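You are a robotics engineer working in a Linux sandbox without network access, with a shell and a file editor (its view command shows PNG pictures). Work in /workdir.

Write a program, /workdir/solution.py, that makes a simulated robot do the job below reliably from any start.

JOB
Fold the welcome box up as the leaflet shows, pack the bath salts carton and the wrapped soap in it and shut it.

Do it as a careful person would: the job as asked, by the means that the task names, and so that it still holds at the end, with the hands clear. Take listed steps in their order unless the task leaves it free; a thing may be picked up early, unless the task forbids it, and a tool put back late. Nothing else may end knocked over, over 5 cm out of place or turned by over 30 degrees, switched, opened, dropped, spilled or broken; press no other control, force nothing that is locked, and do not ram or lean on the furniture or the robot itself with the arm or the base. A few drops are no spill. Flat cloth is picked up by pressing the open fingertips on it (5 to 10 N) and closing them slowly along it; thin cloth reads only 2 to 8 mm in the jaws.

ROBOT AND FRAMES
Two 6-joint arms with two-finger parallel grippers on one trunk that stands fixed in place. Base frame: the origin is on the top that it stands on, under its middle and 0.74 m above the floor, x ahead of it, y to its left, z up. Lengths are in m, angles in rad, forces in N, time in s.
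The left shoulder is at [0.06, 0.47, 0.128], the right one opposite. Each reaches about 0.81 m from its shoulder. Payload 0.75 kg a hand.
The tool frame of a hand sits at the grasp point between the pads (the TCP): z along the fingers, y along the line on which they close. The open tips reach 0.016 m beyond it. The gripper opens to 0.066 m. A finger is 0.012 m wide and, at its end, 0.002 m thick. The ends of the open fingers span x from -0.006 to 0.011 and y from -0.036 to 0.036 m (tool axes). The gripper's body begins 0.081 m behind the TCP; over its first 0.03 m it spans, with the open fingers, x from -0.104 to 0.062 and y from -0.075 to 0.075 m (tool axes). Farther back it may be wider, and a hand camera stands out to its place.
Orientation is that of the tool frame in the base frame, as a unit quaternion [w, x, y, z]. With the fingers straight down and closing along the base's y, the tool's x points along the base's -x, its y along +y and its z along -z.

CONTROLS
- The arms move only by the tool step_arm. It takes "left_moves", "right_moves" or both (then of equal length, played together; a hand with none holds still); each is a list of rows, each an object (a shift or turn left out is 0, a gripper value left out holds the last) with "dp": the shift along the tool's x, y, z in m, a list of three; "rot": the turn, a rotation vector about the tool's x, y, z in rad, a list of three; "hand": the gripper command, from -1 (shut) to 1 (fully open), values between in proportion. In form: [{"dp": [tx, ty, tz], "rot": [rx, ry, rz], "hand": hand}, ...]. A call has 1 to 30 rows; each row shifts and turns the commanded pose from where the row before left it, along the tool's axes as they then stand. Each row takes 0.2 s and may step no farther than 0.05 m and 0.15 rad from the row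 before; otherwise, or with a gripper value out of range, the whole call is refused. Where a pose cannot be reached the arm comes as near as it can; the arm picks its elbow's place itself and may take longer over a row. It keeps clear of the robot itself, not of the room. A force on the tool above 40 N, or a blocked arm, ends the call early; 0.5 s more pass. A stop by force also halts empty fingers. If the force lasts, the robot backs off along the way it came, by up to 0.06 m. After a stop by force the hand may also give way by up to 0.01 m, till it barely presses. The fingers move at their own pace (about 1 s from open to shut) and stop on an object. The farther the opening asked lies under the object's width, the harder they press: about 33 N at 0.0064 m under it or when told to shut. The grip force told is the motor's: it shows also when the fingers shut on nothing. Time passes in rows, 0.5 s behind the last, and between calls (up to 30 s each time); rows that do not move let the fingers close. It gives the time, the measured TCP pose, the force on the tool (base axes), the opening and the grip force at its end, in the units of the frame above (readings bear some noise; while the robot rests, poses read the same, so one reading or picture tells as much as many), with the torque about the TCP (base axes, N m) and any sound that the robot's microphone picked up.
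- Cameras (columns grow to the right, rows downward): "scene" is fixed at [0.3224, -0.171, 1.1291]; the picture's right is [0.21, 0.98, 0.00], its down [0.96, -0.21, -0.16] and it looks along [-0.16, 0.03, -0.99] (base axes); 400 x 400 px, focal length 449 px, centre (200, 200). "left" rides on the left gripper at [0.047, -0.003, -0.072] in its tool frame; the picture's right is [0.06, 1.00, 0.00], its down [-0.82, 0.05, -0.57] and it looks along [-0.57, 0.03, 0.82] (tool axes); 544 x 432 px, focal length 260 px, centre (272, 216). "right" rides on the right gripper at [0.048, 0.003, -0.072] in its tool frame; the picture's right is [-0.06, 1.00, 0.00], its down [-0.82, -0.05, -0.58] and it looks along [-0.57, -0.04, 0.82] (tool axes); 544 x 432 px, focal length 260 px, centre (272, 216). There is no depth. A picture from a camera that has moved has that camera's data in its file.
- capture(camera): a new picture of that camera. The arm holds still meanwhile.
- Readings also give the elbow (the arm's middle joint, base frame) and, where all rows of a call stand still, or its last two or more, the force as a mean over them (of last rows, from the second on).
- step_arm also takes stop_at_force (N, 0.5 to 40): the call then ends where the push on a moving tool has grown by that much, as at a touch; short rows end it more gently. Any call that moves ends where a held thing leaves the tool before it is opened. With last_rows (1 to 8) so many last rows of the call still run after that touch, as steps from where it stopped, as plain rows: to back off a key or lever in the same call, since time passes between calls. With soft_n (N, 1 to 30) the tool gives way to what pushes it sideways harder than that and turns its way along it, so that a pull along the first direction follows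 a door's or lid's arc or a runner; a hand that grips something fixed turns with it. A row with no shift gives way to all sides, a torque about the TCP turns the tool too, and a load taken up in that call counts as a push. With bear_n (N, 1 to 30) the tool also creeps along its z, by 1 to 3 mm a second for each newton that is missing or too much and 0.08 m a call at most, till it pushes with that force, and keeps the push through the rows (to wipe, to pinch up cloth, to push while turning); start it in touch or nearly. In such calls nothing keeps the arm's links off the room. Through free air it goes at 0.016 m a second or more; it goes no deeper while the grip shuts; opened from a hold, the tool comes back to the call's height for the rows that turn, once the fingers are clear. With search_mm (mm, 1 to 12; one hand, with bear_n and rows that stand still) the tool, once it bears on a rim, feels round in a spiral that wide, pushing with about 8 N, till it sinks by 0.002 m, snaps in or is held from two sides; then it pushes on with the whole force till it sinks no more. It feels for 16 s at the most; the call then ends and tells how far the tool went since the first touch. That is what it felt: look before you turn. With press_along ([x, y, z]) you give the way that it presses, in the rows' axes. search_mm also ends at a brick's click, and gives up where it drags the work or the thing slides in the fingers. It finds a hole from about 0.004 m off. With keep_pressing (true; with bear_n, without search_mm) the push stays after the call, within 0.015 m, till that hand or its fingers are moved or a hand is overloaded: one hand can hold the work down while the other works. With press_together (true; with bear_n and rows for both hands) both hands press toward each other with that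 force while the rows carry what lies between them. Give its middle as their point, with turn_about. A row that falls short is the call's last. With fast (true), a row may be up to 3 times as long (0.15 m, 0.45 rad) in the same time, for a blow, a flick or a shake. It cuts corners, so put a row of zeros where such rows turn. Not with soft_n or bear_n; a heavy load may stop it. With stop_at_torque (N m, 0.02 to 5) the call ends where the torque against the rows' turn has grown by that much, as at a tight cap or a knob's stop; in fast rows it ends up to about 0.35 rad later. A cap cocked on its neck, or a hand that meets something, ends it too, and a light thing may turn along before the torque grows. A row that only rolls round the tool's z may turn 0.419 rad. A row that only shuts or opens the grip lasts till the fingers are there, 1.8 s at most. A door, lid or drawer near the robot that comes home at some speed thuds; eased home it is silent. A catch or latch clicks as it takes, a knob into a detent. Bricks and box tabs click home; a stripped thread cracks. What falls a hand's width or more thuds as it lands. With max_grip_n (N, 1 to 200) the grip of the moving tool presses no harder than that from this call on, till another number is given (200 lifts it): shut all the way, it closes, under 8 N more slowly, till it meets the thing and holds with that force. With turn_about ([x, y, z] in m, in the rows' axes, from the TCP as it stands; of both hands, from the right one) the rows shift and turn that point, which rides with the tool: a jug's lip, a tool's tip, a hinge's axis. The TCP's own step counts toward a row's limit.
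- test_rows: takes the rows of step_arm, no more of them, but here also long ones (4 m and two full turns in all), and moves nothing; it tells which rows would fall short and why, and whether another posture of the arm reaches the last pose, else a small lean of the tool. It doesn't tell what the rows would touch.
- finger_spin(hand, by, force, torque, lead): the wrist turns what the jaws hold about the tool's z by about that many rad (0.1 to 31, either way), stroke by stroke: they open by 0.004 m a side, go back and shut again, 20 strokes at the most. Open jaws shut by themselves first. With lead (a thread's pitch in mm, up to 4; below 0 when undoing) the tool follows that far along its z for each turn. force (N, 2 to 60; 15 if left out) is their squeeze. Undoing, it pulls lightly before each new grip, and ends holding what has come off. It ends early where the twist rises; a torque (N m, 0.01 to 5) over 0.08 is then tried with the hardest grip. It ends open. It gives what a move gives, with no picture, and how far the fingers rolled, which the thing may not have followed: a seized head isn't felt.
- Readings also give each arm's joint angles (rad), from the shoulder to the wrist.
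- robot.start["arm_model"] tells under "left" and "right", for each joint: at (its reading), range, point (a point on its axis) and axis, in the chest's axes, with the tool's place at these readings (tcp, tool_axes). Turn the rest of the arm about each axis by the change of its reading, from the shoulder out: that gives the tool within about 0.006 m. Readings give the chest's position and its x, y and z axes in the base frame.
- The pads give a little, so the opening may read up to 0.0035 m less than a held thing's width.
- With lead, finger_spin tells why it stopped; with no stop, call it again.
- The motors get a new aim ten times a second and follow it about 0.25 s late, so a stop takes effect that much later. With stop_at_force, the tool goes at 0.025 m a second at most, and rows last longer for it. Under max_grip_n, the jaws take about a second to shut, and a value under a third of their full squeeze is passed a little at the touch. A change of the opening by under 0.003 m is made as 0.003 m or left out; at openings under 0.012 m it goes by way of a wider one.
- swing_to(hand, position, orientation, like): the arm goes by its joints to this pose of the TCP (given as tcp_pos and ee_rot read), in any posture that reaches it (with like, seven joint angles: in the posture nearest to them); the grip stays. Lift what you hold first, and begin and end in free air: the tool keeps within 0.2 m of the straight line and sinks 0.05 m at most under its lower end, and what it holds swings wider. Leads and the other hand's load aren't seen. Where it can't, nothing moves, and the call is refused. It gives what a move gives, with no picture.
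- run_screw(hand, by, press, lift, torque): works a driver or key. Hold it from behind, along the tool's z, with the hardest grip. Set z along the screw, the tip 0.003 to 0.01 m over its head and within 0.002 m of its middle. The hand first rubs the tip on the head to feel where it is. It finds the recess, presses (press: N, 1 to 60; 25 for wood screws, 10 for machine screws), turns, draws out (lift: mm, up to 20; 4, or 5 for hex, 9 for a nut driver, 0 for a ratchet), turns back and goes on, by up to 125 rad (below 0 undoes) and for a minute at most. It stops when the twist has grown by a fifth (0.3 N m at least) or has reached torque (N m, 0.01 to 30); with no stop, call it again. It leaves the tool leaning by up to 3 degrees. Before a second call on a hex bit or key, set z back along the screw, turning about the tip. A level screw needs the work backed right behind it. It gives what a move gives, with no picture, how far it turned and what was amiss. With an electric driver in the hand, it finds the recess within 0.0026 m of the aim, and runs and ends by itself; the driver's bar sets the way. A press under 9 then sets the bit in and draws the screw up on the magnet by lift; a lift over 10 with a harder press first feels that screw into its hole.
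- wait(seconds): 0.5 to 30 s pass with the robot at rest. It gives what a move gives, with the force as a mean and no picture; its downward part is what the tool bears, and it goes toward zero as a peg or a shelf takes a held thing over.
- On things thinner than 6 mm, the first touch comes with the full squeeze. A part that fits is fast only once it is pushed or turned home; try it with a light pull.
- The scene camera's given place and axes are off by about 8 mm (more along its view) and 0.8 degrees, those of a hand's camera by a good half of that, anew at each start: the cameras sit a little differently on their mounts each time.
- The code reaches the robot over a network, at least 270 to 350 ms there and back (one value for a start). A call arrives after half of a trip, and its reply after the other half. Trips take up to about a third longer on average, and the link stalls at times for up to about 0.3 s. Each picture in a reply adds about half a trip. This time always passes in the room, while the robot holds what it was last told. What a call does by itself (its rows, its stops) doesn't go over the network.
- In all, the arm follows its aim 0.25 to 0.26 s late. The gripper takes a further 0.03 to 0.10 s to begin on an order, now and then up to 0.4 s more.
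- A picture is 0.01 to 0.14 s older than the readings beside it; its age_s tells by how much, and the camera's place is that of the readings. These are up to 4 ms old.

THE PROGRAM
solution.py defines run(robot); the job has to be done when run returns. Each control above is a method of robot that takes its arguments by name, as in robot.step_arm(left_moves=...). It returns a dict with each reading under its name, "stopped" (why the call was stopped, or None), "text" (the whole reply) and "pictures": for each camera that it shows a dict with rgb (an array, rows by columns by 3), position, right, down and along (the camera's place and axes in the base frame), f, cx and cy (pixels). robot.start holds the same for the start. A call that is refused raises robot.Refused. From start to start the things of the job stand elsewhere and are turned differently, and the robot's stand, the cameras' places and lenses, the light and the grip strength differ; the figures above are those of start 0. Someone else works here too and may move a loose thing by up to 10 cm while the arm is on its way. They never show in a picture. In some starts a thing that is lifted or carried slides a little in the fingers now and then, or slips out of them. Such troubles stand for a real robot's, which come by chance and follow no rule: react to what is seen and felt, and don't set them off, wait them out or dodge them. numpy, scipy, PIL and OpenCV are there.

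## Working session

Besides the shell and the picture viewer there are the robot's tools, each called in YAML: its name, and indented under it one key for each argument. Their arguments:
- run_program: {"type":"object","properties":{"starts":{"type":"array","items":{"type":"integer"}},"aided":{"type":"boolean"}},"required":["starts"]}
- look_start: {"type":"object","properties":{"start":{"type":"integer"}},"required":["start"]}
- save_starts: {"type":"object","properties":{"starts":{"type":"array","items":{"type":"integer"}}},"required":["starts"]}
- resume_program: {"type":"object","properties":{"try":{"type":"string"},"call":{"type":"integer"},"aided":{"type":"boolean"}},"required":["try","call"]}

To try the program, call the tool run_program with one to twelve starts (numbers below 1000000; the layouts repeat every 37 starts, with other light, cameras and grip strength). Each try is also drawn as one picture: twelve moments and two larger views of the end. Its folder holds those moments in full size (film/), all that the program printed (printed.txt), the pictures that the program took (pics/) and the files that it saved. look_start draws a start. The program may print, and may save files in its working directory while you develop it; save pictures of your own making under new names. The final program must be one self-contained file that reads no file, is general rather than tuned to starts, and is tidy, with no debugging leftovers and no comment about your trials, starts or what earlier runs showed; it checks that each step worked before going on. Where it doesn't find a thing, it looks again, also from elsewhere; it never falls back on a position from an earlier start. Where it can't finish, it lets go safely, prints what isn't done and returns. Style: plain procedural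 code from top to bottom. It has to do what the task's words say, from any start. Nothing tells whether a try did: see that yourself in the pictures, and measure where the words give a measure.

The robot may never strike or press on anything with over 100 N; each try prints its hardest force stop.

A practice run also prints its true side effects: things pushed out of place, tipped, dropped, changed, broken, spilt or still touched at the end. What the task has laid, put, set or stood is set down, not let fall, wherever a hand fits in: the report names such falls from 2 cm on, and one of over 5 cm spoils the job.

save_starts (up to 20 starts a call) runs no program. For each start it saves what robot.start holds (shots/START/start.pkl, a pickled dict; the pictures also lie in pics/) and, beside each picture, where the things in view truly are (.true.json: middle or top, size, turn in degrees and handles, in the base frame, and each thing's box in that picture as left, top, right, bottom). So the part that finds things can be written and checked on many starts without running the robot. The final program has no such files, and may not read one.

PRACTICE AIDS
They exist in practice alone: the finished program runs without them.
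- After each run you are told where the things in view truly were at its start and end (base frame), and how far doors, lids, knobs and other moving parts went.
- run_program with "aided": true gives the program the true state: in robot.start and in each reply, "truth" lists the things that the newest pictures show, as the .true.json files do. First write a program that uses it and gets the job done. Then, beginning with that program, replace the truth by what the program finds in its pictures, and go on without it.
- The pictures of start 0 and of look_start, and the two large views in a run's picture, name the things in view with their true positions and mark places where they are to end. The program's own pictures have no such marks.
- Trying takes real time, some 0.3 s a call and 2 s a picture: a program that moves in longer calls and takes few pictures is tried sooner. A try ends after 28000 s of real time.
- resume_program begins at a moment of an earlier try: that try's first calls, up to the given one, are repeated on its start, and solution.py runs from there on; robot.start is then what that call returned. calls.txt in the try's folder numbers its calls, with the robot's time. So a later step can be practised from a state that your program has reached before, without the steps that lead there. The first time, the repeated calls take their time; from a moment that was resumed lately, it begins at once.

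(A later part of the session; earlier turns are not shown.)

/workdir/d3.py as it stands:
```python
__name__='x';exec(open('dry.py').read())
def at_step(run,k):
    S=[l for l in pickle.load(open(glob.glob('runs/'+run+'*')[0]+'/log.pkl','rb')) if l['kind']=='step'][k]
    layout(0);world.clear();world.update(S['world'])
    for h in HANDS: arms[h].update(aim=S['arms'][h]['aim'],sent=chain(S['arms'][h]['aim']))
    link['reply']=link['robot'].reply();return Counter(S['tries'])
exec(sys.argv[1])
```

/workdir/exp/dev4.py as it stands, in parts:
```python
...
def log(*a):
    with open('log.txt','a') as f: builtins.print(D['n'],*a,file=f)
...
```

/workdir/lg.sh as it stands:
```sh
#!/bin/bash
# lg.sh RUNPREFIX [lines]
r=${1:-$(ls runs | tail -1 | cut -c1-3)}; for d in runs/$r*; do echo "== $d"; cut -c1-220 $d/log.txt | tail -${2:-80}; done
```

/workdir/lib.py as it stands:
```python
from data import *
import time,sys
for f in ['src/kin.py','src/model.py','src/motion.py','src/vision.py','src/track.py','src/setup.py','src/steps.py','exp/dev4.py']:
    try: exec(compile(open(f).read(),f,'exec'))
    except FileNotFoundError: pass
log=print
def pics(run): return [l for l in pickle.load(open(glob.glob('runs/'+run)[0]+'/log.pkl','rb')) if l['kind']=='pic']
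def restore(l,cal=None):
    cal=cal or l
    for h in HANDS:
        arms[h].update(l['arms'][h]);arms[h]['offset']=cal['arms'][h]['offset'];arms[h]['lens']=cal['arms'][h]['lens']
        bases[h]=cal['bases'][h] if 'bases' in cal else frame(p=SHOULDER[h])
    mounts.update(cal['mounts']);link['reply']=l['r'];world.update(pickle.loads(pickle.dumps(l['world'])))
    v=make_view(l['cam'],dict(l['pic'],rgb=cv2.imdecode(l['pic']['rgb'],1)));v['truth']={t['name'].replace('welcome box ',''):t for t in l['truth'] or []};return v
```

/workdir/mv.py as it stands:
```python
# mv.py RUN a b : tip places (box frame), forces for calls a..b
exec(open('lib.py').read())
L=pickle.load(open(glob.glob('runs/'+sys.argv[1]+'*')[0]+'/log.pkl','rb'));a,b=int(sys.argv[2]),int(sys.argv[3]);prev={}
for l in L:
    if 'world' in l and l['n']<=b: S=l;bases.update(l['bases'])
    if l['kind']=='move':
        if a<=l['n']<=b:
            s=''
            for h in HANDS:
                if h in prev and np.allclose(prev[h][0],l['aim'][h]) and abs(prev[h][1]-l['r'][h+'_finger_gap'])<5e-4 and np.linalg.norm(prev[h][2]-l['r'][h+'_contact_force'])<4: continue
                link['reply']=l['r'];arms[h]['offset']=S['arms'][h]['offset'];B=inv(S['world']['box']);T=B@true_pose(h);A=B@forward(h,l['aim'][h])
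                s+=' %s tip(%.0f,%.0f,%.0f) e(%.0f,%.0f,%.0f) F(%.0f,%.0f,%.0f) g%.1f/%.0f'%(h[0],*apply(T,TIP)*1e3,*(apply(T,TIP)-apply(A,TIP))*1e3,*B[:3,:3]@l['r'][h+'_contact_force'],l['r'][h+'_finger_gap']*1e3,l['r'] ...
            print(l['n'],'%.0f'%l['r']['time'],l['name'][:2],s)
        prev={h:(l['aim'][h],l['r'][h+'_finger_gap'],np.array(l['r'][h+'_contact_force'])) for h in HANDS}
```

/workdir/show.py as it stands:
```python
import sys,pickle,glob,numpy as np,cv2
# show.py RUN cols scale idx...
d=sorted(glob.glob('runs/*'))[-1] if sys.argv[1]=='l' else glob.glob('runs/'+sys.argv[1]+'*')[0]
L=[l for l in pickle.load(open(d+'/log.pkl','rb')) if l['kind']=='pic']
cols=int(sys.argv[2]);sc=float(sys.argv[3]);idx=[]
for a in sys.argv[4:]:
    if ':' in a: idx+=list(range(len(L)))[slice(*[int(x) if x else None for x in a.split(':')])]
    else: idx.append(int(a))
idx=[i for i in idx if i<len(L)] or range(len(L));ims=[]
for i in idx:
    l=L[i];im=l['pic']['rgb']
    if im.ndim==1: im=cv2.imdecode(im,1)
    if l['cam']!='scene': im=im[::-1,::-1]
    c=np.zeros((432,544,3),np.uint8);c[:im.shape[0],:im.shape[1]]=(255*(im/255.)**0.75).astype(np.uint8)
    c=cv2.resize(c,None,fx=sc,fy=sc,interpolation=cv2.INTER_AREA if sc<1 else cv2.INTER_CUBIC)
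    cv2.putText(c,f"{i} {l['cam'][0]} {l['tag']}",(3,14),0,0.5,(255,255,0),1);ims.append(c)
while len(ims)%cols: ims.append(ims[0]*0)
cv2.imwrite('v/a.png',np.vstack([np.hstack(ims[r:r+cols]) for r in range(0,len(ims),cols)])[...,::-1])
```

run_program:
  starts: [67,50,46,40,42,41,70,44]
  aided: true

```text
start 67: the program ran to its end; ended at 469 s after 290 calls; force stops 0; side effects: none; picture: runs/067_start67/film.png
truly, at the start (base frame, m): welcome box middle [0.027, -0.164, 0.001], turned -124.0 degrees; bath salts carton middle [0.12, 0.197, 0.009], turned 160.0 degrees; welcome box inside top [0.03, -0.166, 0.002], turned -124.0 degrees; wrapped soap middle [0.314, 0.083, 0.009], turned -20.0 degrees; guest shampoo miniature middle [0.39, 0.3, 0.028], turned 171.0 degrees; leaflet middle [0.428, -0.211, 0.133], turned -85.0 degrees; welcome box tuck flap middle [0.232, -0.303, 0.001], turned to -0.0 degrees (shut 90.0, open 0.0); welcome box lid middle [0.166, -0.258, 0.001], turned to -0.0 degrees (shut 90.0, open 0.0); welcome box left lid wing middle [0.223, -0.177, 0.001], turned to 0.0 degrees (shut 90.0, open 0.0); welcome box right lid wing middle [0.112, -0.341, 0.001], turned to 0.0 degrees (shut 90.0, open 0.0); welcome box back wall middle [0.097, -0.211, 0.001], turned to -0.0 degrees (shut 90.0, open 0.0); welcome box left back ear middle [0.156, -0.121, 0.001], turned to 0.0 degrees (shut 90.0, open 0.0); welcome box right back ear middle [0.035, -0.3, 0.001], turned to 0.0 degrees (shut 90.0, open 0.0); welcome box left outer wall middle [0.091, -0.069, 0.001], turned to -0.0 degrees (shut 90.0, open 0.0); welcome box left wall top middle [0.108, -0.044, 0.001], turned to 0.0 degrees (shut 90.0, open 0.0); welcome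 box right outer wall middle [-0.037, -0.259, 0.001], turned to -0.0 degrees (shut 90.0, open 0.0)
truly, at the end (base frame, m): welcome box middle [0.054, -0.183, 0.001], turned -118.0 degrees; bath salts carton middle [0.061, 0.258, 0.009], turned 162.0 degrees; welcome box inside top [0.058, -0.185, 0.002], turned -118.0 degrees; wrapped soap middle [0.283, 0.294, 0.009], turned -17.0 degrees; welcome box right front ear middle [-0.062, -0.244, 0.02], turned to -0.0 degrees (shut 90.0, open 0.0); welcome box right wall top middle [-0.013, -0.312, 0.002], turned to 0.2 degrees (shut 90.0, open 0.0); welcome box right inner wall middle [-0.027, -0.339, 0.002], turned to 0.1 degrees (shut 90.0, open 0.0); welcome box right outer wall middle [0.002, -0.285, 0.001], turned to 0.7 degrees (shut 90.0, open 0.0); welcome box front wall middle [-0.012, -0.148, 0.021], turned to 46.3 degrees (shut 90.0, open 0.0); welcome box left front ear middle [0.041, -0.055, 0.024], turned to 11.7 degrees (shut 90.0, open 0.0); welcome box left inner wall middle [0.136, -0.028, 0.001], turned to -0.0 degrees (shut 90.0, open 0.0); welcome box left wall top middle [0.122, -0.054, 0.001], turned to -0.0 degrees (shut 90.0, open 0.0); welcome box right back ear middle [0.078, -0.317, 0.001], turned to 1.1 degrees (shut 90.0, open 0.0); welcome box left outer wall middle [0.107, -0.082, 0.001], turned to 0.0 degrees (shut 90.0, open 0.0); welcome box back wall middle [0.129, -0.222, 0.001], turned to 0.0 degrees (shut 90.0, open 0.0); welcome box left back ear middle [0.178, -0.126, 0.001], turned to 0.3 degrees (shut 90.0, open 0.0)
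truly, parts that move: welcome box tuck flap turns from 90 (shut) to 0 (open) degrees: -0 at the start, -0 to -0 on the way, 0 at the end; welcome box lid turns from 90 (shut) to 0 (open) degrees: -0 at the start, -0 to 0.1 on the way, 0.1 at the end; welcome box left lid wing turns from 90 (shut) to 0 (open) degrees: 0 at the start, 0 to 0.3 on the way, 0.3 at the end; welcome box right lid wing turns from 90 (shut) to 0 (open) degrees: 0 at the start, 0 to 1.1 on the way, 1.1 at the end; welcome box back wall turns from 90 (shut) to 0 (open) degrees: -0 at the start, -0.2 to 1.2 on the way, 0 at the end; welcome box left back ear turns from 90 (shut) to 0 (open) degrees: 0 at the start, 0 to 0.4 on the way, 0.3 at the end; welcome box right back ear turns from 90 (shut) to 0 (open) degrees: 0 at the start, 0 to 1.1 on the way, 1.1 at the end; welcome box left outer wall turns from 90 (shut) to 0 (open) degrees: -0 at the start, -0 to 0.4 on the way, 0 at the end

start 50: the program ran to its end; ended at 899 s after 575 calls; force stops 0; side effects: none; picture: runs/067_start50/film.png
truly, at the start (base frame, m): welcome box middle [0.163, 0.022, 0.001], turned 56.0 degrees; bath salts carton middle [0.217, -0.2, 0.009], turned -29.0 degrees; welcome box inside top [0.16, 0.024, 0.002], turned 56.0 degrees; wrapped soap middle [0.106, -0.209, 0.01], turned 151.0 degrees; welcome box right front ear middle [0.293, 0.064, 0.001], turned to -0.0 degrees (shut 90.0, open 0.0); welcome box front wall middle [0.233, -0.026, 0.001], turned to 0.0 degrees (shut 90.0, open 0.0); welcome box right outer wall middle [0.228, 0.116, 0.001], turned to -0.0 degrees (shut 90.0, open 0.0); welcome box right wall top middle [0.245, 0.142, 0.001], turned to -0.0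 degrees (shut 90.0, open 0.0); welcome box right inner wall middle [0.262, 0.167, 0.001], turned to -0.0 degrees (shut 90.0, open 0.0); welcome box left front ear middle [0.171, -0.114, 0.001], turned to -0.0 degrees (shut 90.0, open 0.0); welcome box right back ear middle [0.156, 0.158, 0.001], turned to -0.0 degrees (shut 90.0, open 0.0); welcome box back wall middle [0.093, 0.069, 0.001], turned to -0.0 degrees (shut 90.0, open 0.0); welcome box left outer wall middle [0.099, -0.073, 0.001], turned to -0.0 degrees (shut 90.0, open 0.0); welcome box left wall top middle [0.081, -0.098, 0.001], turned to -0.0 degrees (shut 90.0, open 0.0); welcome box left inner wall middle [0.064, -0.123, 0.001], turned to -0.0 degrees (shut 90.0, open 0.0); welcome box left back ear middle [0.034, -0.021, 0.001], turned to 0.0 degrees (shut 90.0, open 0.0)
truly, at the end (base frame, m): welcome box middle [0.261, 0.004, 0.001], turned 92.0 degrees; bath salts carton middle [0.221, -0.32, 0.009], turned -30.0 degrees; welcome box inside top [0.257, 0.004, 0.002], turned 92.0 degrees; wrapped soap middle [-0.015, -0.239, 0.009], turned 149.0 degrees; welcome box right lid wing middle [0.195, 0.1, 0.114], turned to 0.9 degrees (shut 90.0, open 0.0); welcome box left lid wing middle [0.203, -0.097, 0.114], turned to 0.4 degrees (shut 90.0, open 0.0); welcome box left wall top middle [0.265, -0.079, 0.058], turned to 87.9 degrees (shut 90.0, open 0.0); welcome box right wall top middle [0.258, 0.088, 0.058], turned to 91.4 degrees (shut 90.0, open 0.0); welcome box left front ear middle [0.297, -0.078, 0.028], turned to 89.5 degrees (shut 90.0, open 0.0); welcome box tuck flap middle [0.191, 0.001, 0.192], turned to 0.0 degrees (shut 90.0, open 0.0); welcome box left outer wall middle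 [0.265, -0.082, 0.03], turned to 89.6 degrees (shut 90.0, open 0.0); welcome box right outer wall middle [0.258, 0.09, 0.03], turned to 89.5 degrees (shut 90.0, open 0.0); welcome box left inner wall middle [0.265, -0.077, 0.03], turned to 92.5 degrees (shut 90.0, open 0.0); welcome box right inner wall middle [0.258, 0.086, 0.03], turned to 88.9 degrees (shut 90.0, open 0.0); welcome box lid middle [0.199, 0.002, 0.113], turned to -4.7 degrees (shut 90.0, open 0.0); welcome box right back ear middle [0.226, 0.086, 0.028], turned to 89.5 degrees (shut 90.0, open 0.0)
truly, parts that move: welcome box right front ear turns from 90 (shut) to 0 (open) degrees: -0 at the start, -27.5 to 146.8 on the way, 89.5 at the end; welcome box front wall turns from 90 (shut) to 0 (open) degrees: 0 at the start, -25 to 152.9 on the way, 88.9 at the end; welcome box right outer wall turns from 90 (shut) to 0 (open) degrees: -0 at the start, -1.7 to 90.4 on the way, 89.5 at the end; welcome box right wall top turns from 90 (shut) to 0 (open) degrees: -0 at the start, -0.1 to 95.5 on the way, 91.4 at the end; welcome box right inner wall turns from 90 (shut) to 0 (open) degrees: -0 at the start, -0.4 to 106.5 on the way, 88.9 at the end; welcome box left front ear turns from 90 (shut) to 0 (open) degrees: -0 at the start, -27.5 to 146 on the way, 89.5 at the end; welcome box right back ear turns from 90 (shut) to 0 (open) degrees: -0 at the start, -0 to 146.7 on the way, 89.5 at the end; welcome box back wall turns from 90 (shut) to 0 (open) degrees: -0 at the start, -0.2 to 140.2 on the way, 88.9 at the end
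bath salts carton packed: no way to pick up the bath salts carton
bath salts carton packed: no way to pick up the bath salts carton
bath salts carton packed: no way to pick up the bath salts carton

start 46: the program ran to its end; ended at 841 s after 528 calls; force stops 1, the hardest at 50 N; side effects: none; picture: runs/067_start46/film.png
truly, at the start (base frame, m): welcome box middle [0.236, 0.016, 0.001], turned 90.0 degrees; bath salts carton middle [0.262, -0.17, 0.011], turned -15.0 degrees; welcome box inside top [0.232, 0.016, 0.002], turned 90.0 degrees; wrapped soap middle [0.053, -0.134, 0.01], turned 11.0 degrees; welcome box front wall middle [0.32, 0.016, 0.001], turned to 0.0 degrees (shut 90.0, open 0.0); welcome box right front ear middle [0.319, 0.124, 0.001], turned to -0.0 degrees (shut 90.0, open 0.0); welcome box left front ear middle [0.319, -0.092, 0.001], turned to -0.0 degrees (shut 90.0, open 0.0); welcome box right outer wall middle [0.236, 0.13, 0.001], turned to -0.0 degrees (shut 90.0, open 0.0); welcome box left outer wall middle [0.236, -0.099, 0.001], turned to -0.0 degrees (shut 90.0, open 0.0); welcome box right wall top middle [0.236, 0.161, 0.001], turned to -0.0 degrees (shut 90.0, open 0.0); welcome box left wall top middle [0.236, -0.129, 0.001], turned to -0.0 degrees (shut 90.0, open 0.0); welcome box back wall middle [0.151, 0.016, 0.001], turned to -0.0 degrees (shut 90.0, open 0.0); welcome box right inner wall middle [0.236, 0.191, 0.001], turned to -0.0 degrees (shut 90.0, open 0.0); welcome box left inner wall middle [0.236, -0.16, 0.001], turned to -0.0 degrees (shut 90.0, open 0.0); welcome box right back ear middle [0.153, 0.124, 0.001], turned to 0.0 degrees (shut 90.0, open 0.0); welcome box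 left back ear middle [0.153, -0.092, 0.001], turned to 0.0 degrees (shut 90.0, open 0.0)
truly, at the end (base frame, m): welcome box middle [0.258, 0.002, 0.001], turned 97.0 degrees; bath salts carton middle [0.228, -0.314, 0.009], turned -4.0 degrees; welcome box inside top [0.254, 0.002, 0.002], turned 97.0 degrees; wrapped soap middle [-0.006, -0.196, 0.009], turned 10.0 degrees; welcome box left lid wing middle [0.203, -0.104, 0.114], turned to 0.2 degrees (shut 90.0, open 0.0); welcome box right lid wing middle [0.177, 0.091, 0.114], turned to 1.0 degrees (shut 90.0, open 0.0); welcome box left wall top middle [0.268, -0.081, 0.058], turned to 87.4 degrees (shut 90.0, open 0.0); welcome box right wall top middle [0.247, 0.085, 0.058], turned to 88.1 degrees (shut 90.0, open 0.0); welcome box left outer wall middle [0.269, -0.083, 0.03], turned to 89.6 degrees (shut 90.0, open 0.0); welcome box left inner wall middle [0.268, -0.078, 0.03], turned to 93.0 degrees (shut 90.0, open 0.0); welcome box right outer wall middle [0.246, 0.088, 0.03], turned to 89.6 degrees (shut 90.0, open 0.0); welcome box right inner wall middle [0.247, 0.083, 0.03], turned to 92.3 degrees (shut 90.0, open 0.0); welcome box tuck flap middle [0.174, -0.009, 0.19], turned to 0.1 degrees (shut 90.0, open 0.0); welcome box left back ear middle [0.237, -0.085, 0.028], turned to 89.5 degrees (shut 90.0, open 0.0); welcome box lid middle [0.19, -0.006, 0.112], turned to -10.3 degrees (shut 90.0, open 0.0); welcome box front wall middle [0.314, 0.01, 0.029], turned to 88.9 degrees (shut 90.0, open 0.0)
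truly, parts that move: welcome box front wall turns from 90 (shut) to 0 (open) degrees: 0 at the start, -24 to 153 on the way, 88.9 at the end; welcome box right front ear turns from 90 (shut) to 0 (open) degrees: -0 at the start, -27.5 to 146.5 on the way, 89.5 at the end; welcome box left front ear turns from 90 (shut) to 0 (open) degrees: -0 at the start, -27.5 to 146.7 on the way, 89.5 at the end; welcome box right outer wall turns from 90 (shut) to 0 (open) degrees: -0 at the start, -2.1 to 90.4 on the way, 89.6 at the end; welcome box left outer wall turns from 90 (shut) to 0 (open) degrees: -0 at the start, -3.5 to 90.4 on the way, 89.6 at the end; welcome box right wall top turns from 90 (shut) to 0 (open) degrees: -0 at the start, -0.4 to 102.2 on the way, 88.1 at the end; welcome box left wall top turns from 90 (shut) to 0 (open) degrees: -0 at the start, -0.1 to 101.2 on the way, 87.4 at the end; welcome box back wall turns from 90 (shut) to 0 (open) degrees: -0 at the start, -0.1 to 141.8 on the way, 88.9 at the end
front wall up: stopped in row 9 (right hand): the force on the tool passed its limit at 50 N (the readings are from after the stop); the commanded pose is now the measured one
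bath salts carton packed: no way to pick up the bath salts carton
bath salts carton packed: no way to pick up the bath salts carton
bath salts carton packed: no way to pick up the bath salts carton

start 40: the program ran to its end; ended at 1329 s after 870 calls; force stops 0; side effects: none; picture: runs/067_start40/film.png
truly, at the start (base frame, m): welcome box middle [0.038, -0.194, 0.001], turned -115.0 degrees; bath salts carton middle [0.212, 0.24, 0.009], turned -174.0 degrees; welcome box inside top [0.042, -0.196, 0.002], turned -115.0 degrees; wrapped soap middle [0.324, 0.088, 0.009], turned 144.0 degrees; leaflet middle [0.499, -0.213, 0.133], turned -85.0 degrees; welcome box left inner wall middle [0.113, -0.035, 0.001], turned to 0.0 degrees (shut 90.0, open 0.0); welcome box left back ear middle [0.159, -0.132, 0.001], turned to 0.0 degrees (shut 90.0, open 0.0); welcome box left lid wing middle [0.234, -0.177, 0.001], turned to 0.0 degrees (shut 90.0, open 0.0); welcome box left wall top middle [0.1, -0.063, 0.001], turned to 0.0 degrees (shut 90.0, open 0.0); welcome box tuck flap middle [0.263, -0.3, 0.001], turned to -0.0 degrees (shut 90.0, open 0.0); welcome box left outer wall middle [0.087, -0.091, 0.001], turned to -0.0 degrees (shut 90.0, open 0.0); guest shampoo miniature middle [0.44, 0.25, 0.028], turned 171.0 degrees; welcome box lid middle [0.19, -0.266, 0.001], turned to -0.0 degrees (shut 90.0, open 0.0); welcome box left front ear middle [0.009, -0.061, 0.001], turned to -0.0 degrees (shut 90.0, open 0.0); welcome box right lid wing middle [0.15, -0.356, 0.001], turned to 0.0 degrees (shut 90.0, open 0.0); welcome box back wall middle [0.115, -0.23, 0.001], turned to -0.0 degrees (shut 90.0, open 0.0)
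truly, at the end (base frame, m): welcome box middle [0.188, -0.003, 0.001], turned -89.0 degrees; welcome box left wall top middle [0.187, 0.08, 0.058], turned to 89.2 degrees (shut 90.0, open 0.0); welcome box right wall top middle [0.188, -0.087, 0.058], turned to 87.9 degrees (shut 90.0, open 0.0); welcome box left lid wing middle [0.186, 0.071, 0.035], turned to 98.2 degrees (shut 90.0, open 0.0); welcome box left outer wall middle [0.187, 0.083, 0.03], turned to 89.6 degrees (shut 90.0, open 0.0); welcome box left inner wall middle [0.187, 0.078, 0.03], turned to 90.7 degrees (shut 90.0, open 0.0); welcome box right lid wing middle [0.187, -0.078, 0.035], turned to 97.0 degrees (shut 90.0, open 0.0); welcome box right outer wall middle [0.188, -0.089, 0.03], turned to 89.5 degrees (shut 90.0, open 0.0); welcome box right inner wall middle [0.188, -0.084, 0.03], turned to 91.6 degrees (shut 90.0, open 0.0); welcome box lid middle [0.188, -0.003, 0.056], turned to 91.1 degrees (shut 90.0, open 0.0); welcome box front wall middle [0.131, -0.004, 0.029], turned to 89.4 degrees (shut 90.0, open 0.0); welcome box back wall middle [0.243, -0.003, 0.03], turned to 91.0 degrees (shut 90.0, open 0.0); guest shampoo miniature middle [0.44, 0.25, 0.028], turned 171.0 degrees; leaflet middle [0.499, -0.213, 0.133], turned -85.0 degrees
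truly, parts that move: welcome box left inner wall turns from 90 (shut) to 0 (open) degrees: 0 at the start, -0.1 to 94.2 on the way, 90.7 at the end; welcome box left back ear turns from 90 (shut) to 0 (open) degrees: 0 at the start, 0 to 146.9 on the way, 89.5 at the end; welcome box left lid wing turns from 90 (shut) to 0 (open) degrees: 0 at the start, 0 to 170.3 on the way, 98.2 at the end; welcome box left wall top turns from 90 (shut) to 0 (open) degrees: 0 at the start, -0.1 to 103.7 on the way, 89.2 at the end; welcome box tuck flap turns from 90 (shut) to 0 (open) degrees: -0 at the start, -2.2 to 120.7 on the way, 88.4 at the end; welcome box left outer wall turns from 90 (shut) to 0 (open) degrees: -0 at the start, -0.2 to 90.4 on the way, 89.6 at the end; welcome box lid turns from 90 (shut) to 0 (open) degrees: -0 at the start, -24.5 to 91.2 on the way, 91.1 at the end; welcome box left front ear turns from 90 (shut) to 0 (open) degrees: -0 at the start, -32.5 to 145.6 on the way, 89.5 at the end
back ear+: no room for the right hand

start 42: the program ran to its end; ended at 1271 s after 794 calls; force stops 0; side effects: none; picture: runs/067_start42/film.png
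truly, at the start (base frame, m): welcome box middle [0.076, -0.2, 0.001], turned -105.0 degrees; bath salts carton middle [0.246, 0.149, 0.009], turned -151.0 degrees; welcome box inside top [0.08, -0.201, 0.002], turned -105.0 degrees; wrapped soap middle [0.343, 0.001, 0.009], turned -108.0 degrees; welcome box right lid wing middle [0.214, -0.34, 0.001], turned to 0.0 degrees (shut 90.0, open 0.0); welcome box tuck flap middle [0.315, -0.265, 0.001], turned to -0.0 degrees (shut 90.0, open 0.0); welcome box lid middle [0.238, -0.244, 0.001], turned to -0.0 degrees (shut 90.0, open 0.0); welcome box right back ear middle [0.128, -0.326, 0.001], turned to 0.0 degrees (shut 90.0, open 0.0); guest shampoo miniature middle [0.44, 0.25, 0.028], turned 171.0 degrees; welcome box back wall middle [0.158, -0.222, 0.001], turned to -0.0 degrees (shut 90.0, open 0.0); welcome box left lid wing middle [0.265, -0.149, 0.001], turned to 0.0 degrees (shut 90.0, open 0.0); welcome box right outer wall middle [0.046, -0.311, 0.001], turned to -0.0 degrees (shut 90.0, open 0.0); welcome box right inner wall middle [0.03, -0.37, 0.001], turned to 0.0 degrees (shut 90.0, open 0.0); leaflet middle [0.529, -0.168, 0.133], turned -90.0 degrees; welcome box left back ear middle [0.184, -0.118, 0.001], turned to 0.0 degrees (shut 90.0, open 0.0); welcome box right front ear middle [-0.032, -0.283, 0.001], turned to -0.0 degrees (shut 90.0, open 0.0)
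truly, at the end (base frame, m): welcome box left wall top middle [0.196, 0.084, 0.058], turned to 93.5 degrees (shut 90.0, open 0.0); welcome box right wall top middle [0.196, -0.083, 0.058], turned to 88.1 degrees (shut 90.0, open 0.0); welcome box left lid wing middle [0.195, 0.075, 0.035], turned to 98.0 degrees (shut 90.0, open 0.0); welcome box left outer wall middle [0.196, 0.087, 0.03], turned to 89.5 degrees (shut 90.0, open 0.0); welcome box right lid wing middle [0.195, -0.074, 0.035], turned to 98.4 degrees (shut 90.0, open 0.0); welcome box left inner wall middle [0.196, 0.081, 0.03], turned to 85.8 degrees (shut 90.0, open 0.0); welcome box right outer wall middle [0.196, -0.086, 0.03], turned to 89.5 degrees (shut 90.0, open 0.0); welcome box right inner wall middle [0.196, -0.08, 0.03], turned to 91.3 degrees (shut 90.0, open 0.0); welcome box lid middle [0.196, 0.0, 0.056], turned to 91.0 degrees (shut 90.0, open 0.0); welcome box front wall middle [0.14, 0.001, 0.029], turned to 89.3 degrees (shut 90.0, open 0.0); welcome box tuck flap middle [0.142, 0.001, 0.028], turned to 88.5 degrees (shut 90.0, open 0.0); welcome box back wall middle [0.252, 0.0, 0.03], turned to 91.1 degrees (shut 90.0, open 0.0); guest shampoo miniature middle [0.44, 0.25, 0.028], turned 171.0 degrees; leaflet middle [0.529, -0.168, 0.133], turned -90.0 degrees
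truly, parts that move: welcome box right lid wing turns from 90 (shut) to 0 (open) degrees: 0 at the start, 0 to 170.7 on the way, 98.4 at the end; welcome box tuck flap turns from 90 (shut) to 0 (open) degrees: -0 at the start, -0 to 121.3 on the way, 88.5 at the end; welcome box lid turns from 90 (shut) to 0 (open) degrees: -0 at the start, -24.9 to 91.1 on the way, 91 at the end; welcome box right back ear turns from 90 (shut) to 0 (open) degrees: 0 at the start, -0.2 to 149.3 on the way, 89.5 at the end; welcome box back wall turns from 90 (shut) to 0 (open) degrees: -0 at the start, -0.1 to 141 on the way, 91.1 at the end; welcome box left lid wing turns from 90 (shut) to 0 (open) degrees: 0 at the start, -0.3 to 172 on the way, 98 at the end; welcome box right outer wall turns from 90 (shut) to 0 (open) degrees: -0 at the start, -9.8 to 90.4 on the way, 89.5 at the end; welcome box right inner wall turns from 90 (shut) to 0 (open) degrees: 0 at the start, -4.4 to 97 on the way, 91.3 at the end

start 41: the program ran to its end; ended at 2 s after 1 calls; force stops 0; side effects: none; picture: runs/067_start41/film.png
truly, at the start (base frame, m): welcome box middle [0.295, 0.079, 0.001], turned 103.0 degrees; bath salts carton middle [0.171, -0.272, 0.009], turned 99.0 degrees; welcome box inside top [0.291, 0.078, 0.002], turned 103.0 degrees; wrapped soap middle [0.032, -0.105, 0.009], turned 119.0 degrees; welcome box front wall middle [0.377, 0.098, 0.001], turned to 0.0 degrees (shut 90.0, open 0.0); welcome box left front ear middle [0.401, -0.007, 0.001], turned to -0.0 degrees (shut 90.0, open 0.0); welcome box left outer wall middle [0.321, -0.032, 0.001], turned to -0.0 degrees (shut 90.0, open 0.0); welcome box back wall middle [0.213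, 0.06, 0.001], turned to -0.0 degrees (shut 90.0, open 0.0); welcome box right front ear middle [0.352, 0.203, 0.001], turned to -0.0 degrees (shut 90.0, open 0.0); welcome box left wall top middle [0.328, -0.062, 0.001], turned to 0.0 degrees (shut 90.0, open 0.0); welcome box right outer wall middle [0.269, 0.191, 0.001], turned to -0.0 degrees (shut 90.0, open 0.0); welcome box left back ear middle [0.239, -0.045, 0.001], turned to 0.0 degrees (shut 90.0, open 0.0); welcome box left inner wall middle [0.335, -0.092, 0.001], turned to 0.0 degrees (shut 90.0, open 0.0); welcome box right wall top middle [0.262, 0.221, 0.001], turned to 0.0 degrees (shut 90.0, open 0.0); welcome box right back ear middle [0.19, 0.166, 0.001], turned to 0.0 degrees (shut 90.0, open 0.0); welcome box right inner wall middle [0.255, 0.25, 0.001], turned to 0.0 degrees (shut 90.0, open 0.0)
truly, at the end (base frame, m): welcome box middle [0.295, 0.079, 0.001], turned 103.0 degrees; bath salts carton middle [0.171, -0.272, 0.009], turned 99.0 degrees; welcome box inside top [0.291, 0.078, 0.002], turned 103.0 degrees; wrapped soap middle [0.032, -0.105, 0.009], turned 119.0 degrees; welcome box left inner wall middle [0.335, -0.092, 0.001], turned to 0.0 degrees (shut 90.0, open 0.0); welcome box left wall top middle [0.328, -0.062, 0.001], turned to 0.0 degrees (shut 90.0, open 0.0); welcome box left outer wall middle [0.321, -0.032, 0.001], turned to -0.0 degrees (shut 90.0, open 0.0); welcome box left back ear middle [0.239, -0.045, 0.001], turned to 0.0 degrees (shut 90.0, open 0.0); welcome box left front ear middle [0.401, -0.007, 0.001], turned to -0.0 degrees (shut 90.0, open 0.0); welcome box left lid wing middle [0.152, -0.055, 0.001], turned to 0.0 degrees (shut 90.0, open 0.0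); welcome box front wall middle [0.377, 0.098, 0.001], turned to 0.0 degrees (shut 90.0, open 0.0); welcome box right outer wall middle [0.269, 0.191, 0.001], turned to -0.0 degrees (shut 90.0, open 0.0); welcome box right front ear middle [0.352, 0.203, 0.001], turned to -0.0 degrees (shut 90.0, open 0.0); welcome box back wall middle [0.213, 0.06, 0.001], turned to -0.0 degrees (shut 90.0, open 0.0); welcome box right wall top middle [0.262, 0.221, 0.001], turned to 0.0 degrees (shut 90.0, open 0.0); welcome box right back ear middle [0.19, 0.166, 0.001], turned to 0.0 degrees (shut 90.0, open 0.0)
truly, parts that move: welcome box front wall turns from 90 (shut) to 0 (open) degrees: 0 at the start, 0 to 0 on the way, 0 at the end; welcome box left front ear turns from 90 (shut) to 0 (open) degrees: -0 at the start, -0 to -0 on the way, -0 at the end; welcome box left outer wall turns from 90 (shut) to 0 (open) degrees: -0 at the start, -0 to -0 on the way, -0 at the end; welcome box back wall turns from 90 (shut) to 0 (open) degrees: -0 at the start, -0 to -0 on the way, -0 at the end; welcome box right front ear turns from 90 (shut) to 0 (open) degrees: -0 at the start, -0 to -0 on the way, -0 at the end; welcome box left wall top turns from 90 (shut) to 0 (open) degrees: 0 at the start, 0 to 0 on the way, 0 at the end; welcome box right outer wall turns from 90 (shut) to 0 (open) degrees: -0 at the start, -0 to -0 on the way, -0 at the end; welcome box left back ear turns from 90 (shut) to 0 (open) degrees: 0 at the start, 0 to 0 on the way, 0 at the end

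start 70: the program ran to its end; ended at 438 s after 273 calls; force stops 0; side effects: none; picture: runs/067_start70/film.png
truly, at the start (base frame, m): welcome box middle [0.028, -0.167, 0.001], turned -113.0 degrees; bath salts carton middle [0.07, 0.153, 0.009], turned 2.0 degrees; welcome box inside top [0.031, -0.169, 0.002], turned -113.0 degrees; wrapped soap middle [0.371, 0.151, 0.009], turned -140.0 degrees; welcome box left lid wing middle [0.222, -0.141, 0.001], turned to 0.0 degrees (shut 90.0, open 0.0); welcome box left back ear middle [0.146, -0.099, 0.001], turned to 0.0 degrees (shut 90.0, open 0.0); welcome box left inner wall middle [0.096, -0.005, 0.001], turned to 0.0 degrees (shut 90.0, open 0.0); welcome box left wall top middle [0.084, -0.033, 0.001], turned to 0.0 degrees (shut 90.0, open 0.0); welcome box left outer wall middle [0.072, -0.061, 0.001], turned to -0.0 degrees (shut 90.0, open 0.0); leaflet middle [0.5, -0.201, 0.133], turned -94.0 degrees; welcome box lid middle [0.182, -0.232, 0.001], turned to -0.0 degrees (shut 90.0, open 0.0); welcome box tuck flap middle [0.256, -0.263, 0.001], turned to -0.0 degrees (shut 90.0, open 0.0); welcome box back wall middle [0.106, -0.2, 0.001], turned to -0.0 degrees (shut 90.0, open 0.0); welcome box left front ear middle [-0.007, -0.035, 0.001], turned to -0.0 degrees (shut 90.0, open 0.0); welcome box right lid wing middle [0.146, -0.324, 0.001], turned to 0.0 degrees (shut 90.0, open 0.0); welcome box right back ear middle [0.062, -0.299, 0.001], turned to 0.0 degrees (shut 90.0, open 0.0)
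truly, at the end (base frame, m): welcome box middle [0.082, -0.216, 0.019], turned -109.0 degrees; bath salts carton middle [0.025, 0.213, 0.009], turned -6.0 degrees; welcome box inside top [0.086, -0.217, 0.021], turned -109.0 degrees; wrapped soap middle [0.312, 0.242, 0.009], turned -138.0 degrees; welcome box lid middle [0.237, -0.269, 0.012], turned to 29.0 degrees (shut 90.0, open 0.0); welcome box back wall middle [0.16, -0.243, 0.015], turned to -26.5 degrees (shut 90.0, open 0.0); welcome box tuck flap middle [0.312, -0.294, 0.024], turned to 0.2 degrees (shut 90.0, open 0.0); welcome box right lid wing middle [0.206, -0.363, 0.017], turned to 0.3 degrees (shut 90.0, open 0.0); welcome box right back ear middle [0.124, -0.344, 0.02], turned to 0.2 degrees (shut 90.0, open 0.0); welcome box left lid wing middle [0.27, -0.176, 0.008], turned to -1.5 degrees (shut 90.0, open 0.0); welcome box left back ear middle [0.194, -0.14, 0.01], turned to 0.1 degrees (shut 90.0, open 0.0); welcome box right outer wall middle [0.046, -0.324, 0.018], turned to -12.3 degrees (shut 90.0, open 0.0); welcome box front wall middle [0.013, -0.191, 0.036], turned to 57.9 degrees (shut 90.0, open 0.0); welcome box left outer wall middle [0.119, -0.107, 0.014], turned to -0.9 degrees (shut 90.0, open 0.0); leaflet middle [0.5, -0.201, 0.133], turned -94.0 degrees; welcome box right wall top middle [0.037, -0.353, 0.013], turned to 1.6 degrees (shut 90.0, open 0.0)
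truly, parts that move: welcome box left lid wing turns from 90 (shut) to 0 (open) degrees: 0 at the start, -2.1 to 3.5 on the way, -1.5 at the end; welcome box left back ear turns from 90 (shut) to 0 (open) degrees: 0 at the start, -0.3 to 0.4 on the way, 0.1 at the end; welcome box left inner wall turns from 90 (shut) to 0 (open) degrees: 0 at the start, 0 to 0 on the way, -0 at the end; welcome box left wall top turns from 90 (shut) to 0 (open) degrees: 0 at the start, 0 to 0 on the way, -0 at the end; welcome box left outer wall turns from 90 (shut) to 0 (open) degrees: -0 at the start, -2.6 to 0.4 on the way, -0.9 at the end; welcome box lid turns from 90 (shut) to 0 (open) degrees: -0 at the start, -0 to 77.4 on the way, 29 at the end; welcome box tuck flap turns from 90 (shut) to 0 (open) degrees: -0 at the start, -0 to 0.2 on the way, 0.2 at the end; welcome box back wall turns from 90 (shut) to 0 (open) degrees: -0 at the start, -51.5 to 1 on the way, -26.5 at the end
back wall up: stopped in row 1 (right hand): the held thing left the tool; the commanded pose is now the measured one

start 44: the program ran to its end; ended at 893 s after 560 calls; force stops 0; side effects: none; picture: runs/067_start44/film.png
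truly, at the start (base frame, m): welcome box middle [0.226, 0.061, 0.001], turned 110.0 degrees; bath salts carton middle [0.197, -0.249, 0.009], turned -145.0 degrees; welcome box inside top [0.222, 0.06, 0.002], turned 110.0 degrees; wrapped soap middle [0.044, -0.158, 0.009], turned -22.0 degrees; welcome box front wall middle [0.305, 0.09, 0.001], turned to 0.0 degrees (shut 90.0, open 0.0); welcome box left front ear middle [0.341, -0.012, 0.001], turned to -0.0 degrees (shut 90.0, open 0.0); welcome box left outer wall middle [0.265, -0.047, 0.001], turned to -0.0 degrees (shut 90.0, open 0.0); welcome box right front ear middle [0.267, 0.191, 0.001], turned to -0.0 degrees (shut 90.0, open 0.0); welcome box left wall top middle [0.276, -0.076, 0.001], turned to 0.0 degrees (shut 90.0, open 0.0); welcome box left inner wall middle [0.286, -0.104, 0.001], turned to 0.0 degrees (shut 90.0, open 0.0); welcome box right outer wall middle [0.187, 0.168, 0.001], turned to -0.0 degrees (shut 90.0, open 0.0); welcome box back wall middle [0.146, 0.032, 0.001], turned to -0.0 degrees (shut 90.0, open 0.0); welcome box left back ear middle [0.185, -0.069, 0.001], turned to 0.0 degrees (shut 90.0, open 0.0); welcome box right wall top middle [0.176, 0.197, 0.001], turned to 0.0 degrees (shut 90.0, open 0.0); welcome box right inner wall middle [0.166, 0.226, 0.001], turned to 0.0 degrees (shut 90.0, open 0.0); welcome box right back ear middle [0.111, 0.134, 0.001], turned to 0.0 degrees (shut 90.0, open 0.0)
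truly, at the end (base frame, m): welcome box middle [0.267, 0.006, 0.001], turned 93.0 degrees; bath salts carton middle [0.228, -0.309, 0.009], turned -146.0 degrees; welcome box inside top [0.263, 0.006, 0.002], turned 93.0 degrees; wrapped soap middle [-0.003, -0.226, 0.009], turned -33.0 degrees; welcome box left lid wing middle [0.205, -0.096, 0.114], turned to 0.4 degrees (shut 90.0, open 0.0); welcome box right lid wing middle [0.195, 0.101, 0.114], turned to 0.6 degrees (shut 90.0, open 0.0); welcome box left wall top middle [0.271, -0.077, 0.058], turned to 87.6 degrees (shut 90.0, open 0.0); welcome box right wall top middle [0.262, 0.09, 0.058], turned to 87.4 degrees (shut 90.0, open 0.0); welcome box tuck flap middle [0.187, 0.002, 0.191], turned to -0.4 degrees (shut 90.0, open 0.0); welcome box left outer wall middle [0.271, -0.08, 0.03], turned to 89.6 degrees (shut 90.0, open 0.0); welcome box left inner wall middle [0.271, -0.075, 0.03], turned to 92.8 degrees (shut 90.0, open 0.0); welcome box right outer wall middle [0.262, 0.092, 0.03], turned to 89.6 degrees (shut 90.0, open 0.0); welcome box right inner wall middle [0.262, 0.088, 0.03], turned to 93.0 degrees (shut 90.0, open 0.0); welcome box left back ear middle [0.239, -0.079, 0.028], turned to 89.5 degrees (shut 90.0, open 0.0); welcome box lid middle [0.2, 0.003, 0.112], turned to -8.5 degrees (shut 90.0, open 0.0); welcome box right back ear middle [0.23, 0.088, 0.028], turned to 89.5 degrees (shut 90.0, open 0.0)
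truly, parts that move: welcome box front wall turns from 90 (shut) to 0 (open) degrees: 0 at the start, -29.7 to 153.2 on the way, 88.9 at the end; welcome box left front ear turns from 90 (shut) to 0 (open) degrees: -0 at the start, -27.7 to 146.2 on the way, 89.5 at the end; welcome box left outer wall turns from 90 (shut) to 0 (open) degrees: -0 at the start, -0.1 to 90.4 on the way, 89.6 at the end; welcome box right front ear turns from 90 (shut) to 0 (open) degrees: -0 at the start, -27.6 to 146.7 on the way, 89.5 at the end; welcome box left wall top turns from 90 (shut) to 0 (open) degrees: 0 at the start, -0.1 to 101.8 on the way, 87.6 at the end; welcome box left inner wall turns from 90 (shut) to 0 (open) degrees: 0 at the start, -0.1 to 96.6 on the way, 92.8 at the end; welcome box right outer wall turns from 90 (shut) to 0 (open) degrees: -0 at the start, -1.2 to 90.4 on the way, 89.6 at the end; welcome box back wall turns from 90 (shut) to 0 (open) degrees: -0 at the start, -0.2 to 141 on the way, 88.8 at the end
bath salts carton packed: no way to pick up the bath salts carton
bath salts carton packed: no way to pick up the bath salts carton
bath salts carton packed: no way to pick up the bath salts carton
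```

```bash
cd /workdir && cat > sm.sh <<'EOF'
#!/bin/bash
# sm.sh RUN : one line of steps per start + troubles
for d in runs/$1*; do echo "== ${d:5} $(grep -o '#[0-9]* [a-z +-]* t=' $d/log.txt | sed -E 's/#[0-9]* //;s/ t=//;s/ (left|right)$//;s/front wall up/RF/;s/back wall up/FB/;s/box between the arms/C/;s/front square/FS/;s/front ear/fe/;s/back ear/be/;s/side wall/S/;s/bath salts carton (p|f).*/\1B/;s/wrapped soap (p|f).*/\1W/;s/wing crease/w/;s/wing/q/;s/lid shut/L/' | tr '\n' ' ') $(grep -o 't=[0-9]*' $d/log.txt | tail -1)"; grep -E "PRINT|Error|Trouble|REFUSED|  ! |stopped$" $d/log.txt | grep -vE "held thing left the tool; the c|click, click" | cut -c1-150 | head -${2:-8}; done
EOF
chmod +x sm.sh; ./sm.sh 067
```

```text
== 067_start40 RF RF RF RF FB FB FB C front fe- be- fe+ be+ S- C fe+ be+ C S+ pB pW w- w+ tuck q- q+ L end  t=1328
518   PRINT back ear+: no room for the right hand do_job fold_back_ear push_over approach 
== 067_start41  
1   ! ['left hand out of reach, approached as far as the arm can: row 5 (row 5: joint 5 at its end']
    raise Trouble(reason)
<run_path>.Trouble: out of reach
== 067_start42 RF RF RF RF FB FB C front fe- be- fe+ be+ S- S- S+ pB pW w- w+ tuck q- q+ L end  t=1269
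== 067_start44 RF RF RF RF RF RF FB FB C front fe+ be+ fe- be- S+ S- pB pB pB pB  t=892
541   PRINT bath salts carton packed: no way to pick up the bath salts carton do_job pack put 
548   PRINT bath salts carton packed: no way to pick up the bath salts carton do_job pack put 
555   PRINT bath salts carton packed: no way to pick up the bath salts carton do_job pack put 
560 stopped
== 067_start46 RF RF RF RF RF RF FB C front fe+ be+ fe- be- S+ S- fB pB pB pB pB  t=840
109   ! ['stopped in row 9 (right hand): the force on the tool passed its limit at 50 N (the reading']
112   PRINT front wall up: stopped in row 9 (right hand): the force on the tool passed its limit at 50 N (the readings are from after the stop); the c
509   PRINT bath salts carton packed: no way to pick up the bath salts carton do_job pack put 
516   PRINT bath salts carton packed: no way to pick up the bath salts carton do_job pack put 
523   PRINT bath salts carton packed: no way to pick up the bath salts carton do_job pack put 
528 stopped
== 067_start50 RF RF RF RF RF FB FB C front fe+ be+ C be+ fe- be- S+ S+ S- pB pB pB pB  t=897
556   PRINT bath salts carton packed: no way to pick up the bath salts carton do_job pack put 
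563   PRINT bath salts carton packed: no way to pick up the bath salts carton do_job pack put 
570   PRINT bath salts carton packed: no way to pick up the bath salts carton do_job pack put 
575 stopped
== 067_start67 RF RF RF RF RF FB FB FB FB FB FB FB FB  t=468
290 stopped
== 067_start70 RF RF RF RF RF RF FB FB  t=364
    raise Trouble("the box is not in sight")
<run_path>.Trouble: the box is not in sight
```

```bash
cd /workdir; python3 d3.py "
import re
for run in ('067_start44','067_start46','067_start50'):
  t=at_step(run,-2)
  def put(name,goals):
    print(name,flat_pose(world['items'][name]),flat_pose(world['box']),world['angles']['lid'],world['angles']['back']);r=routes_to(name,goals);print(len(r))
    o=carries(name,r)
    for h in HANDS[1:]: why(h,o,[(world['box'],world['angles'])],ITEMS[name][1],HERE,surroundings(h,name))
  pack(SALTS)"
```

```text
bath salts carton [ 0.222 -0.312  0.587] [0.262 0.003 1.622] -7.600000000000001 88.14
0
bath salts carton [ 0.23  -0.312  0.   ] [0.26  0.004 1.701] -10.48 88.30000000000001
0
bath salts carton [ 0.217 -0.322 -0.529] [0.265 0.001 1.604] -3.0800000000000014 87.62000000000002
0
```

```bash
cd /workdir && ./lg.sh 067_start67 20; ./lg.sh 067_start70 22 | head -14;  ./lg.sh 067_start46 200 | sed -n 2,14p; python3 mv.py 067_start46 100 113
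```

```text
== runs/067_start67
129 #3 front wall up t=186 cpu=19 p37
162   look 0.47 (-55,-211,-122) err(-0,0,-0) F=0/0 fe-=5/0
162 #4 front wall up t=234 cpu=23 p42
178   look 0.47 (-54,-211,-121) err(0,2,1) F=54/55 fe-=-0/0
178 #5 back wall up t=265 cpu=26 p47
194   look 0.53 (55,-170,-122) err(0,3,1) F=52/54 B=-2/-0 o+=-4/1 r+=6/0 r-=2/-0
194 #6 back wall up t=294 cpu=32 p52
210   look 0.53 (53,-180,-118) err(0,2,-0) F=50/52 B=-1/-0 o+=-4/1 r+=7/0 fe-=6/5
210 #7 back wall up t=324 cpu=35 p57
226   look 0.54 (53,-180,-118) err(1,1,1) F=48/50 B=-0/-0 r+=3/0
226 #8 back wall up t=352 cpu=39 p62
242   look 0.54 (53,-181,-118) err(-0,2,-0) F=46/48 B=-1/-0 o+=-4/1 r+=7/0 i-=4/-0
242 #9 back wall up t=381 cpu=42 p67
258   look 0.53 (54,-181,-118) err(-1,2,0) F=45/46 B=-1/-0 o+=-4/1 r+=7/0 i-=4/-0
258 #10 back wall up t=410 cpu=46 p72
274   look 0.54 (55,-182,-118) err(-0,1,0) F=45/46 B=-1/-0 r+=6/0 i-=4/-0
274 #11 back wall up t=438 cpu=49 p77
290   look 0.54 (54,-183,-117) err(-0,2,1) F=45/46 B=-1/0 r+=5/0 i-=4/-0
290 #12 back wall up t=468 cpu=53 p82
290 stopped
== runs/067_start70
213   look 0.43 (-3,-237,-111) err(-1,1,-0) F=54/55 w+=2 r+=4/-0
213 #6 back wall up t=334 cpu=31 p52
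229   look 0.52 (80,-201,-102) err(-0,2,0) F=52/53 B=-2 r+=-8/-0 i+=-6/-0
229 #7 back wall up t=364 cpu=37 p57
249   FORCE right [-28.7, -3.2, -7.2]
250   ! ['stopped in row 1 (right hand): the held thing left the tool; the commanded pose is now the']
250   PRINT back wall up: stopped in row 1 (right hand): the held thing left the tool; the commanded pose is now the measured one do_job fold_back push_down move 
273 Traceback (most recent call last):
  File "solution.py", line 1958, in run
    raise_arms(robot);get_ready();main(Counter())
                                  ~~~~^^^^^^^^^^^
  File "solution.py", line 1962, in main
    def main(tries): do_job(tries)
63 ready [0.238 0.017 1.568] edge 0.430 {'b': array([ 0.263, -0.167, -0.264]), 'w': array([ 0.053, -0.133,  0.176])}
63 #0 front wall up t=90 cpu=6 p22
81   look 0.52 (239,16,90) err(-0,-0,-0) F=0/0
81 #1 front wall up t=120 cpu=12 p27
99   look 0.53 (239,16,89) err(-0,-0,-0) F=0/0
99 #2 front wall up t=149 cpu=16 p32
109   ! ['stopped in row 9 (right hand): the force on the tool passed its limit at 50 N (the reading']
112   PRINT front wall up: stopped in row 9 (right hand): the force on the tool passed its limit at 50 N (the readings are from after the stop); the commanded pose is now the measured one do_job raise_front clear_way put
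119   look 0.53 (239,16,89) err(-0,-0,-0) F=0/0
119 #3 front wall up t=192 cpu=19 p37
141   look 0.49 (358,-106,90) err(-2,-0,-0) F=3/0 be+=4/0 r-=3/-0 i-=-4/0
141 #4 front wall up t=224 cpu=23 p42
163   look 0.55 (370,-150,89) err(0,-0,0) F=2/0 i-=-5/0
100 155 sw  l tip(243,21,328) e(0,-0,-1) F(-1,-2,2) g66.1/0
101 156 sw  r tip(-275,16,330) e(0,-0,-1) F(1,-1,3) g65.7/0
102 158 sw  r tip(-286,-30,200) e(-0,0,0) F(0,-1,1) g65.7/0
103 160 sw  r tip(-333,-28,75) e(0,-0,0) F(1,-0,1) g65.7/0
106 163 st  r tip(-335,-29,5) e(0,-1,0) F(1,-0,2) g65.7/0
107 164 st  r tip(-335,-29,4) e(0,-1,-1) F(0,-2,8) g49.4/16
108 172 st  r tip(-336,265,82) e(-0,-0,-1) F(-2,-0,-2) g49.4/16
109 174 st  r tip(-330,339,54) e(7,6,39) F(-0,0,5) g49.8/17
110 181 st  r tip(-331,20,82) e(3,2,-1) F(-1,2,-1) g49.8/16
111 184 st  r tip(-329,-26,6) e(4,2,1) F(-1,0,4) g49.8/18
112 185 st  r tip(-330,-25,5) e(3,2,0) F(0,0,2) g65.7/0
113 187 st  r tip(-333,-34,59) e(3,3,-1) F(0,-0,-2) g65.7/0
```

```bash
cd /workdir && python3 show.py 067_start46 3 0.9 19 20 21 && cp v/a.png v/b.png && python3 show.py 067_start67 3 0.9 54 55 56 && cp v/a.png v/c.png && python3 show.py 067_start70 3 0.9 54 55 56 && python3 -c "
import cv2,numpy as np
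I=[cv2.imread('v/%s.png'%k) for k in 'bca'];w=min(i.shape[1] for i in I);cv2.imwrite('v/a.png',np.vstack([i[:,:w] for i in I]))"; python3 mv.py 067_start70 234 251;  python3 mv.py 067_start67 186 189; python3 mv.py 067_start67 201 204
```

```text
235 378 st  r tip(44,-79,30) e(-1,-0,-0) F(0,-1,0) g34.7/0
236 379 st  r tip(44,-79,29) e(-1,0,-1) F(-0,-2,2) g0.7/33
237 382 st  r tip(44,-56,38) e(-1,-0,0) F(-3,-1,-1) g0.7/33
238 384 st  l tip(-484,37,329) e(-0,-1,-1) F(1,2,2) g1.6/0
239 386 sw  l tip(-264,148,253) e(0,-1,0) F(-3,-3,-2) g1.6/0
240 387 sw  l tip(-56,128,53) e(1,-2,0) F(-6,-4,0) g1.6/0
241 389 st  l tip(-57,128,11) e(1,-3,-0) F(0,1,1) g1.6/0
242 390 st  l tip(-58,128,5) e(-1,-2,-1) F(-2,-0,1) g1.6/0
243 391 st  l tip(-58,128,4) e(-1,-2,-1) F(0,0,1) g1.6/0
244 392 st  l tip(-58,128,3) e(-1,-3,-2) F(-6,-4,4) g1.4/0
245 393 st  l tip(-58,128,3) e(-1,-3,-1) F(-5,-3,4) g1.4/0
246 394 st  l tip(-58,128,3) e(-1,-2,0) F(-6,-4,5) g1.4/0
247 396 st  l tip(-58,128,3) e(-0,-2,0) F(-2,-1,8) g1.1/0
248 396 st  l tip(-58,128,2) e(-0,-2,-0) F(-3,-1,14) g0.7/0
249 402 st  l tip(-59,136,2) e(-2,6,-0) F(4,3,8) g1.1/0 r tip(50,37,142) e(5,-38,-6) F(9,-27,-7) g10.4/33
250 403 st  l tip(-59,136,3) e(-2,6,-0) F(-4,-2,2) g1.4/0 r tip(46,75,144) e(1,-1,-4) F(-0,-1,0) g0.0/26
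251 405 st  r tip(46,75,144) e(0,-0,0) F(1,1,-1) g32.0/0
186 286 st  r tip(-47,-13,31) e(-1,3,0) F(2,4,0) g1.2/27
187 288 st  r tip(-47,-14,31) e(-1,1,1) F(1,2,0) g32.2/0
188 289 st  r tip(-35,-46,74) e(1,1,-1) F(0,-1,-2) g32.2/0
189 291 sw  l tip(-257,6,215) e(0,-0,-0) F(-3,-1,-2) g66.0/0
201 310 st  r tip(44,-79,29) e(-1,-0,-1) F(-0,-1,0) g0.9/26
202 316 st  r tip(60,-77,30) e(-0,1,-0) F(1,3,0) g0.9/27
203 317 st  r tip(60,-78,30) e(0,-0,0) F(1,3,1) g31.9/0
204 319 st  r tip(75,-109,72) e(1,1,-1) F(0,-0,-2) g31.9/0
```

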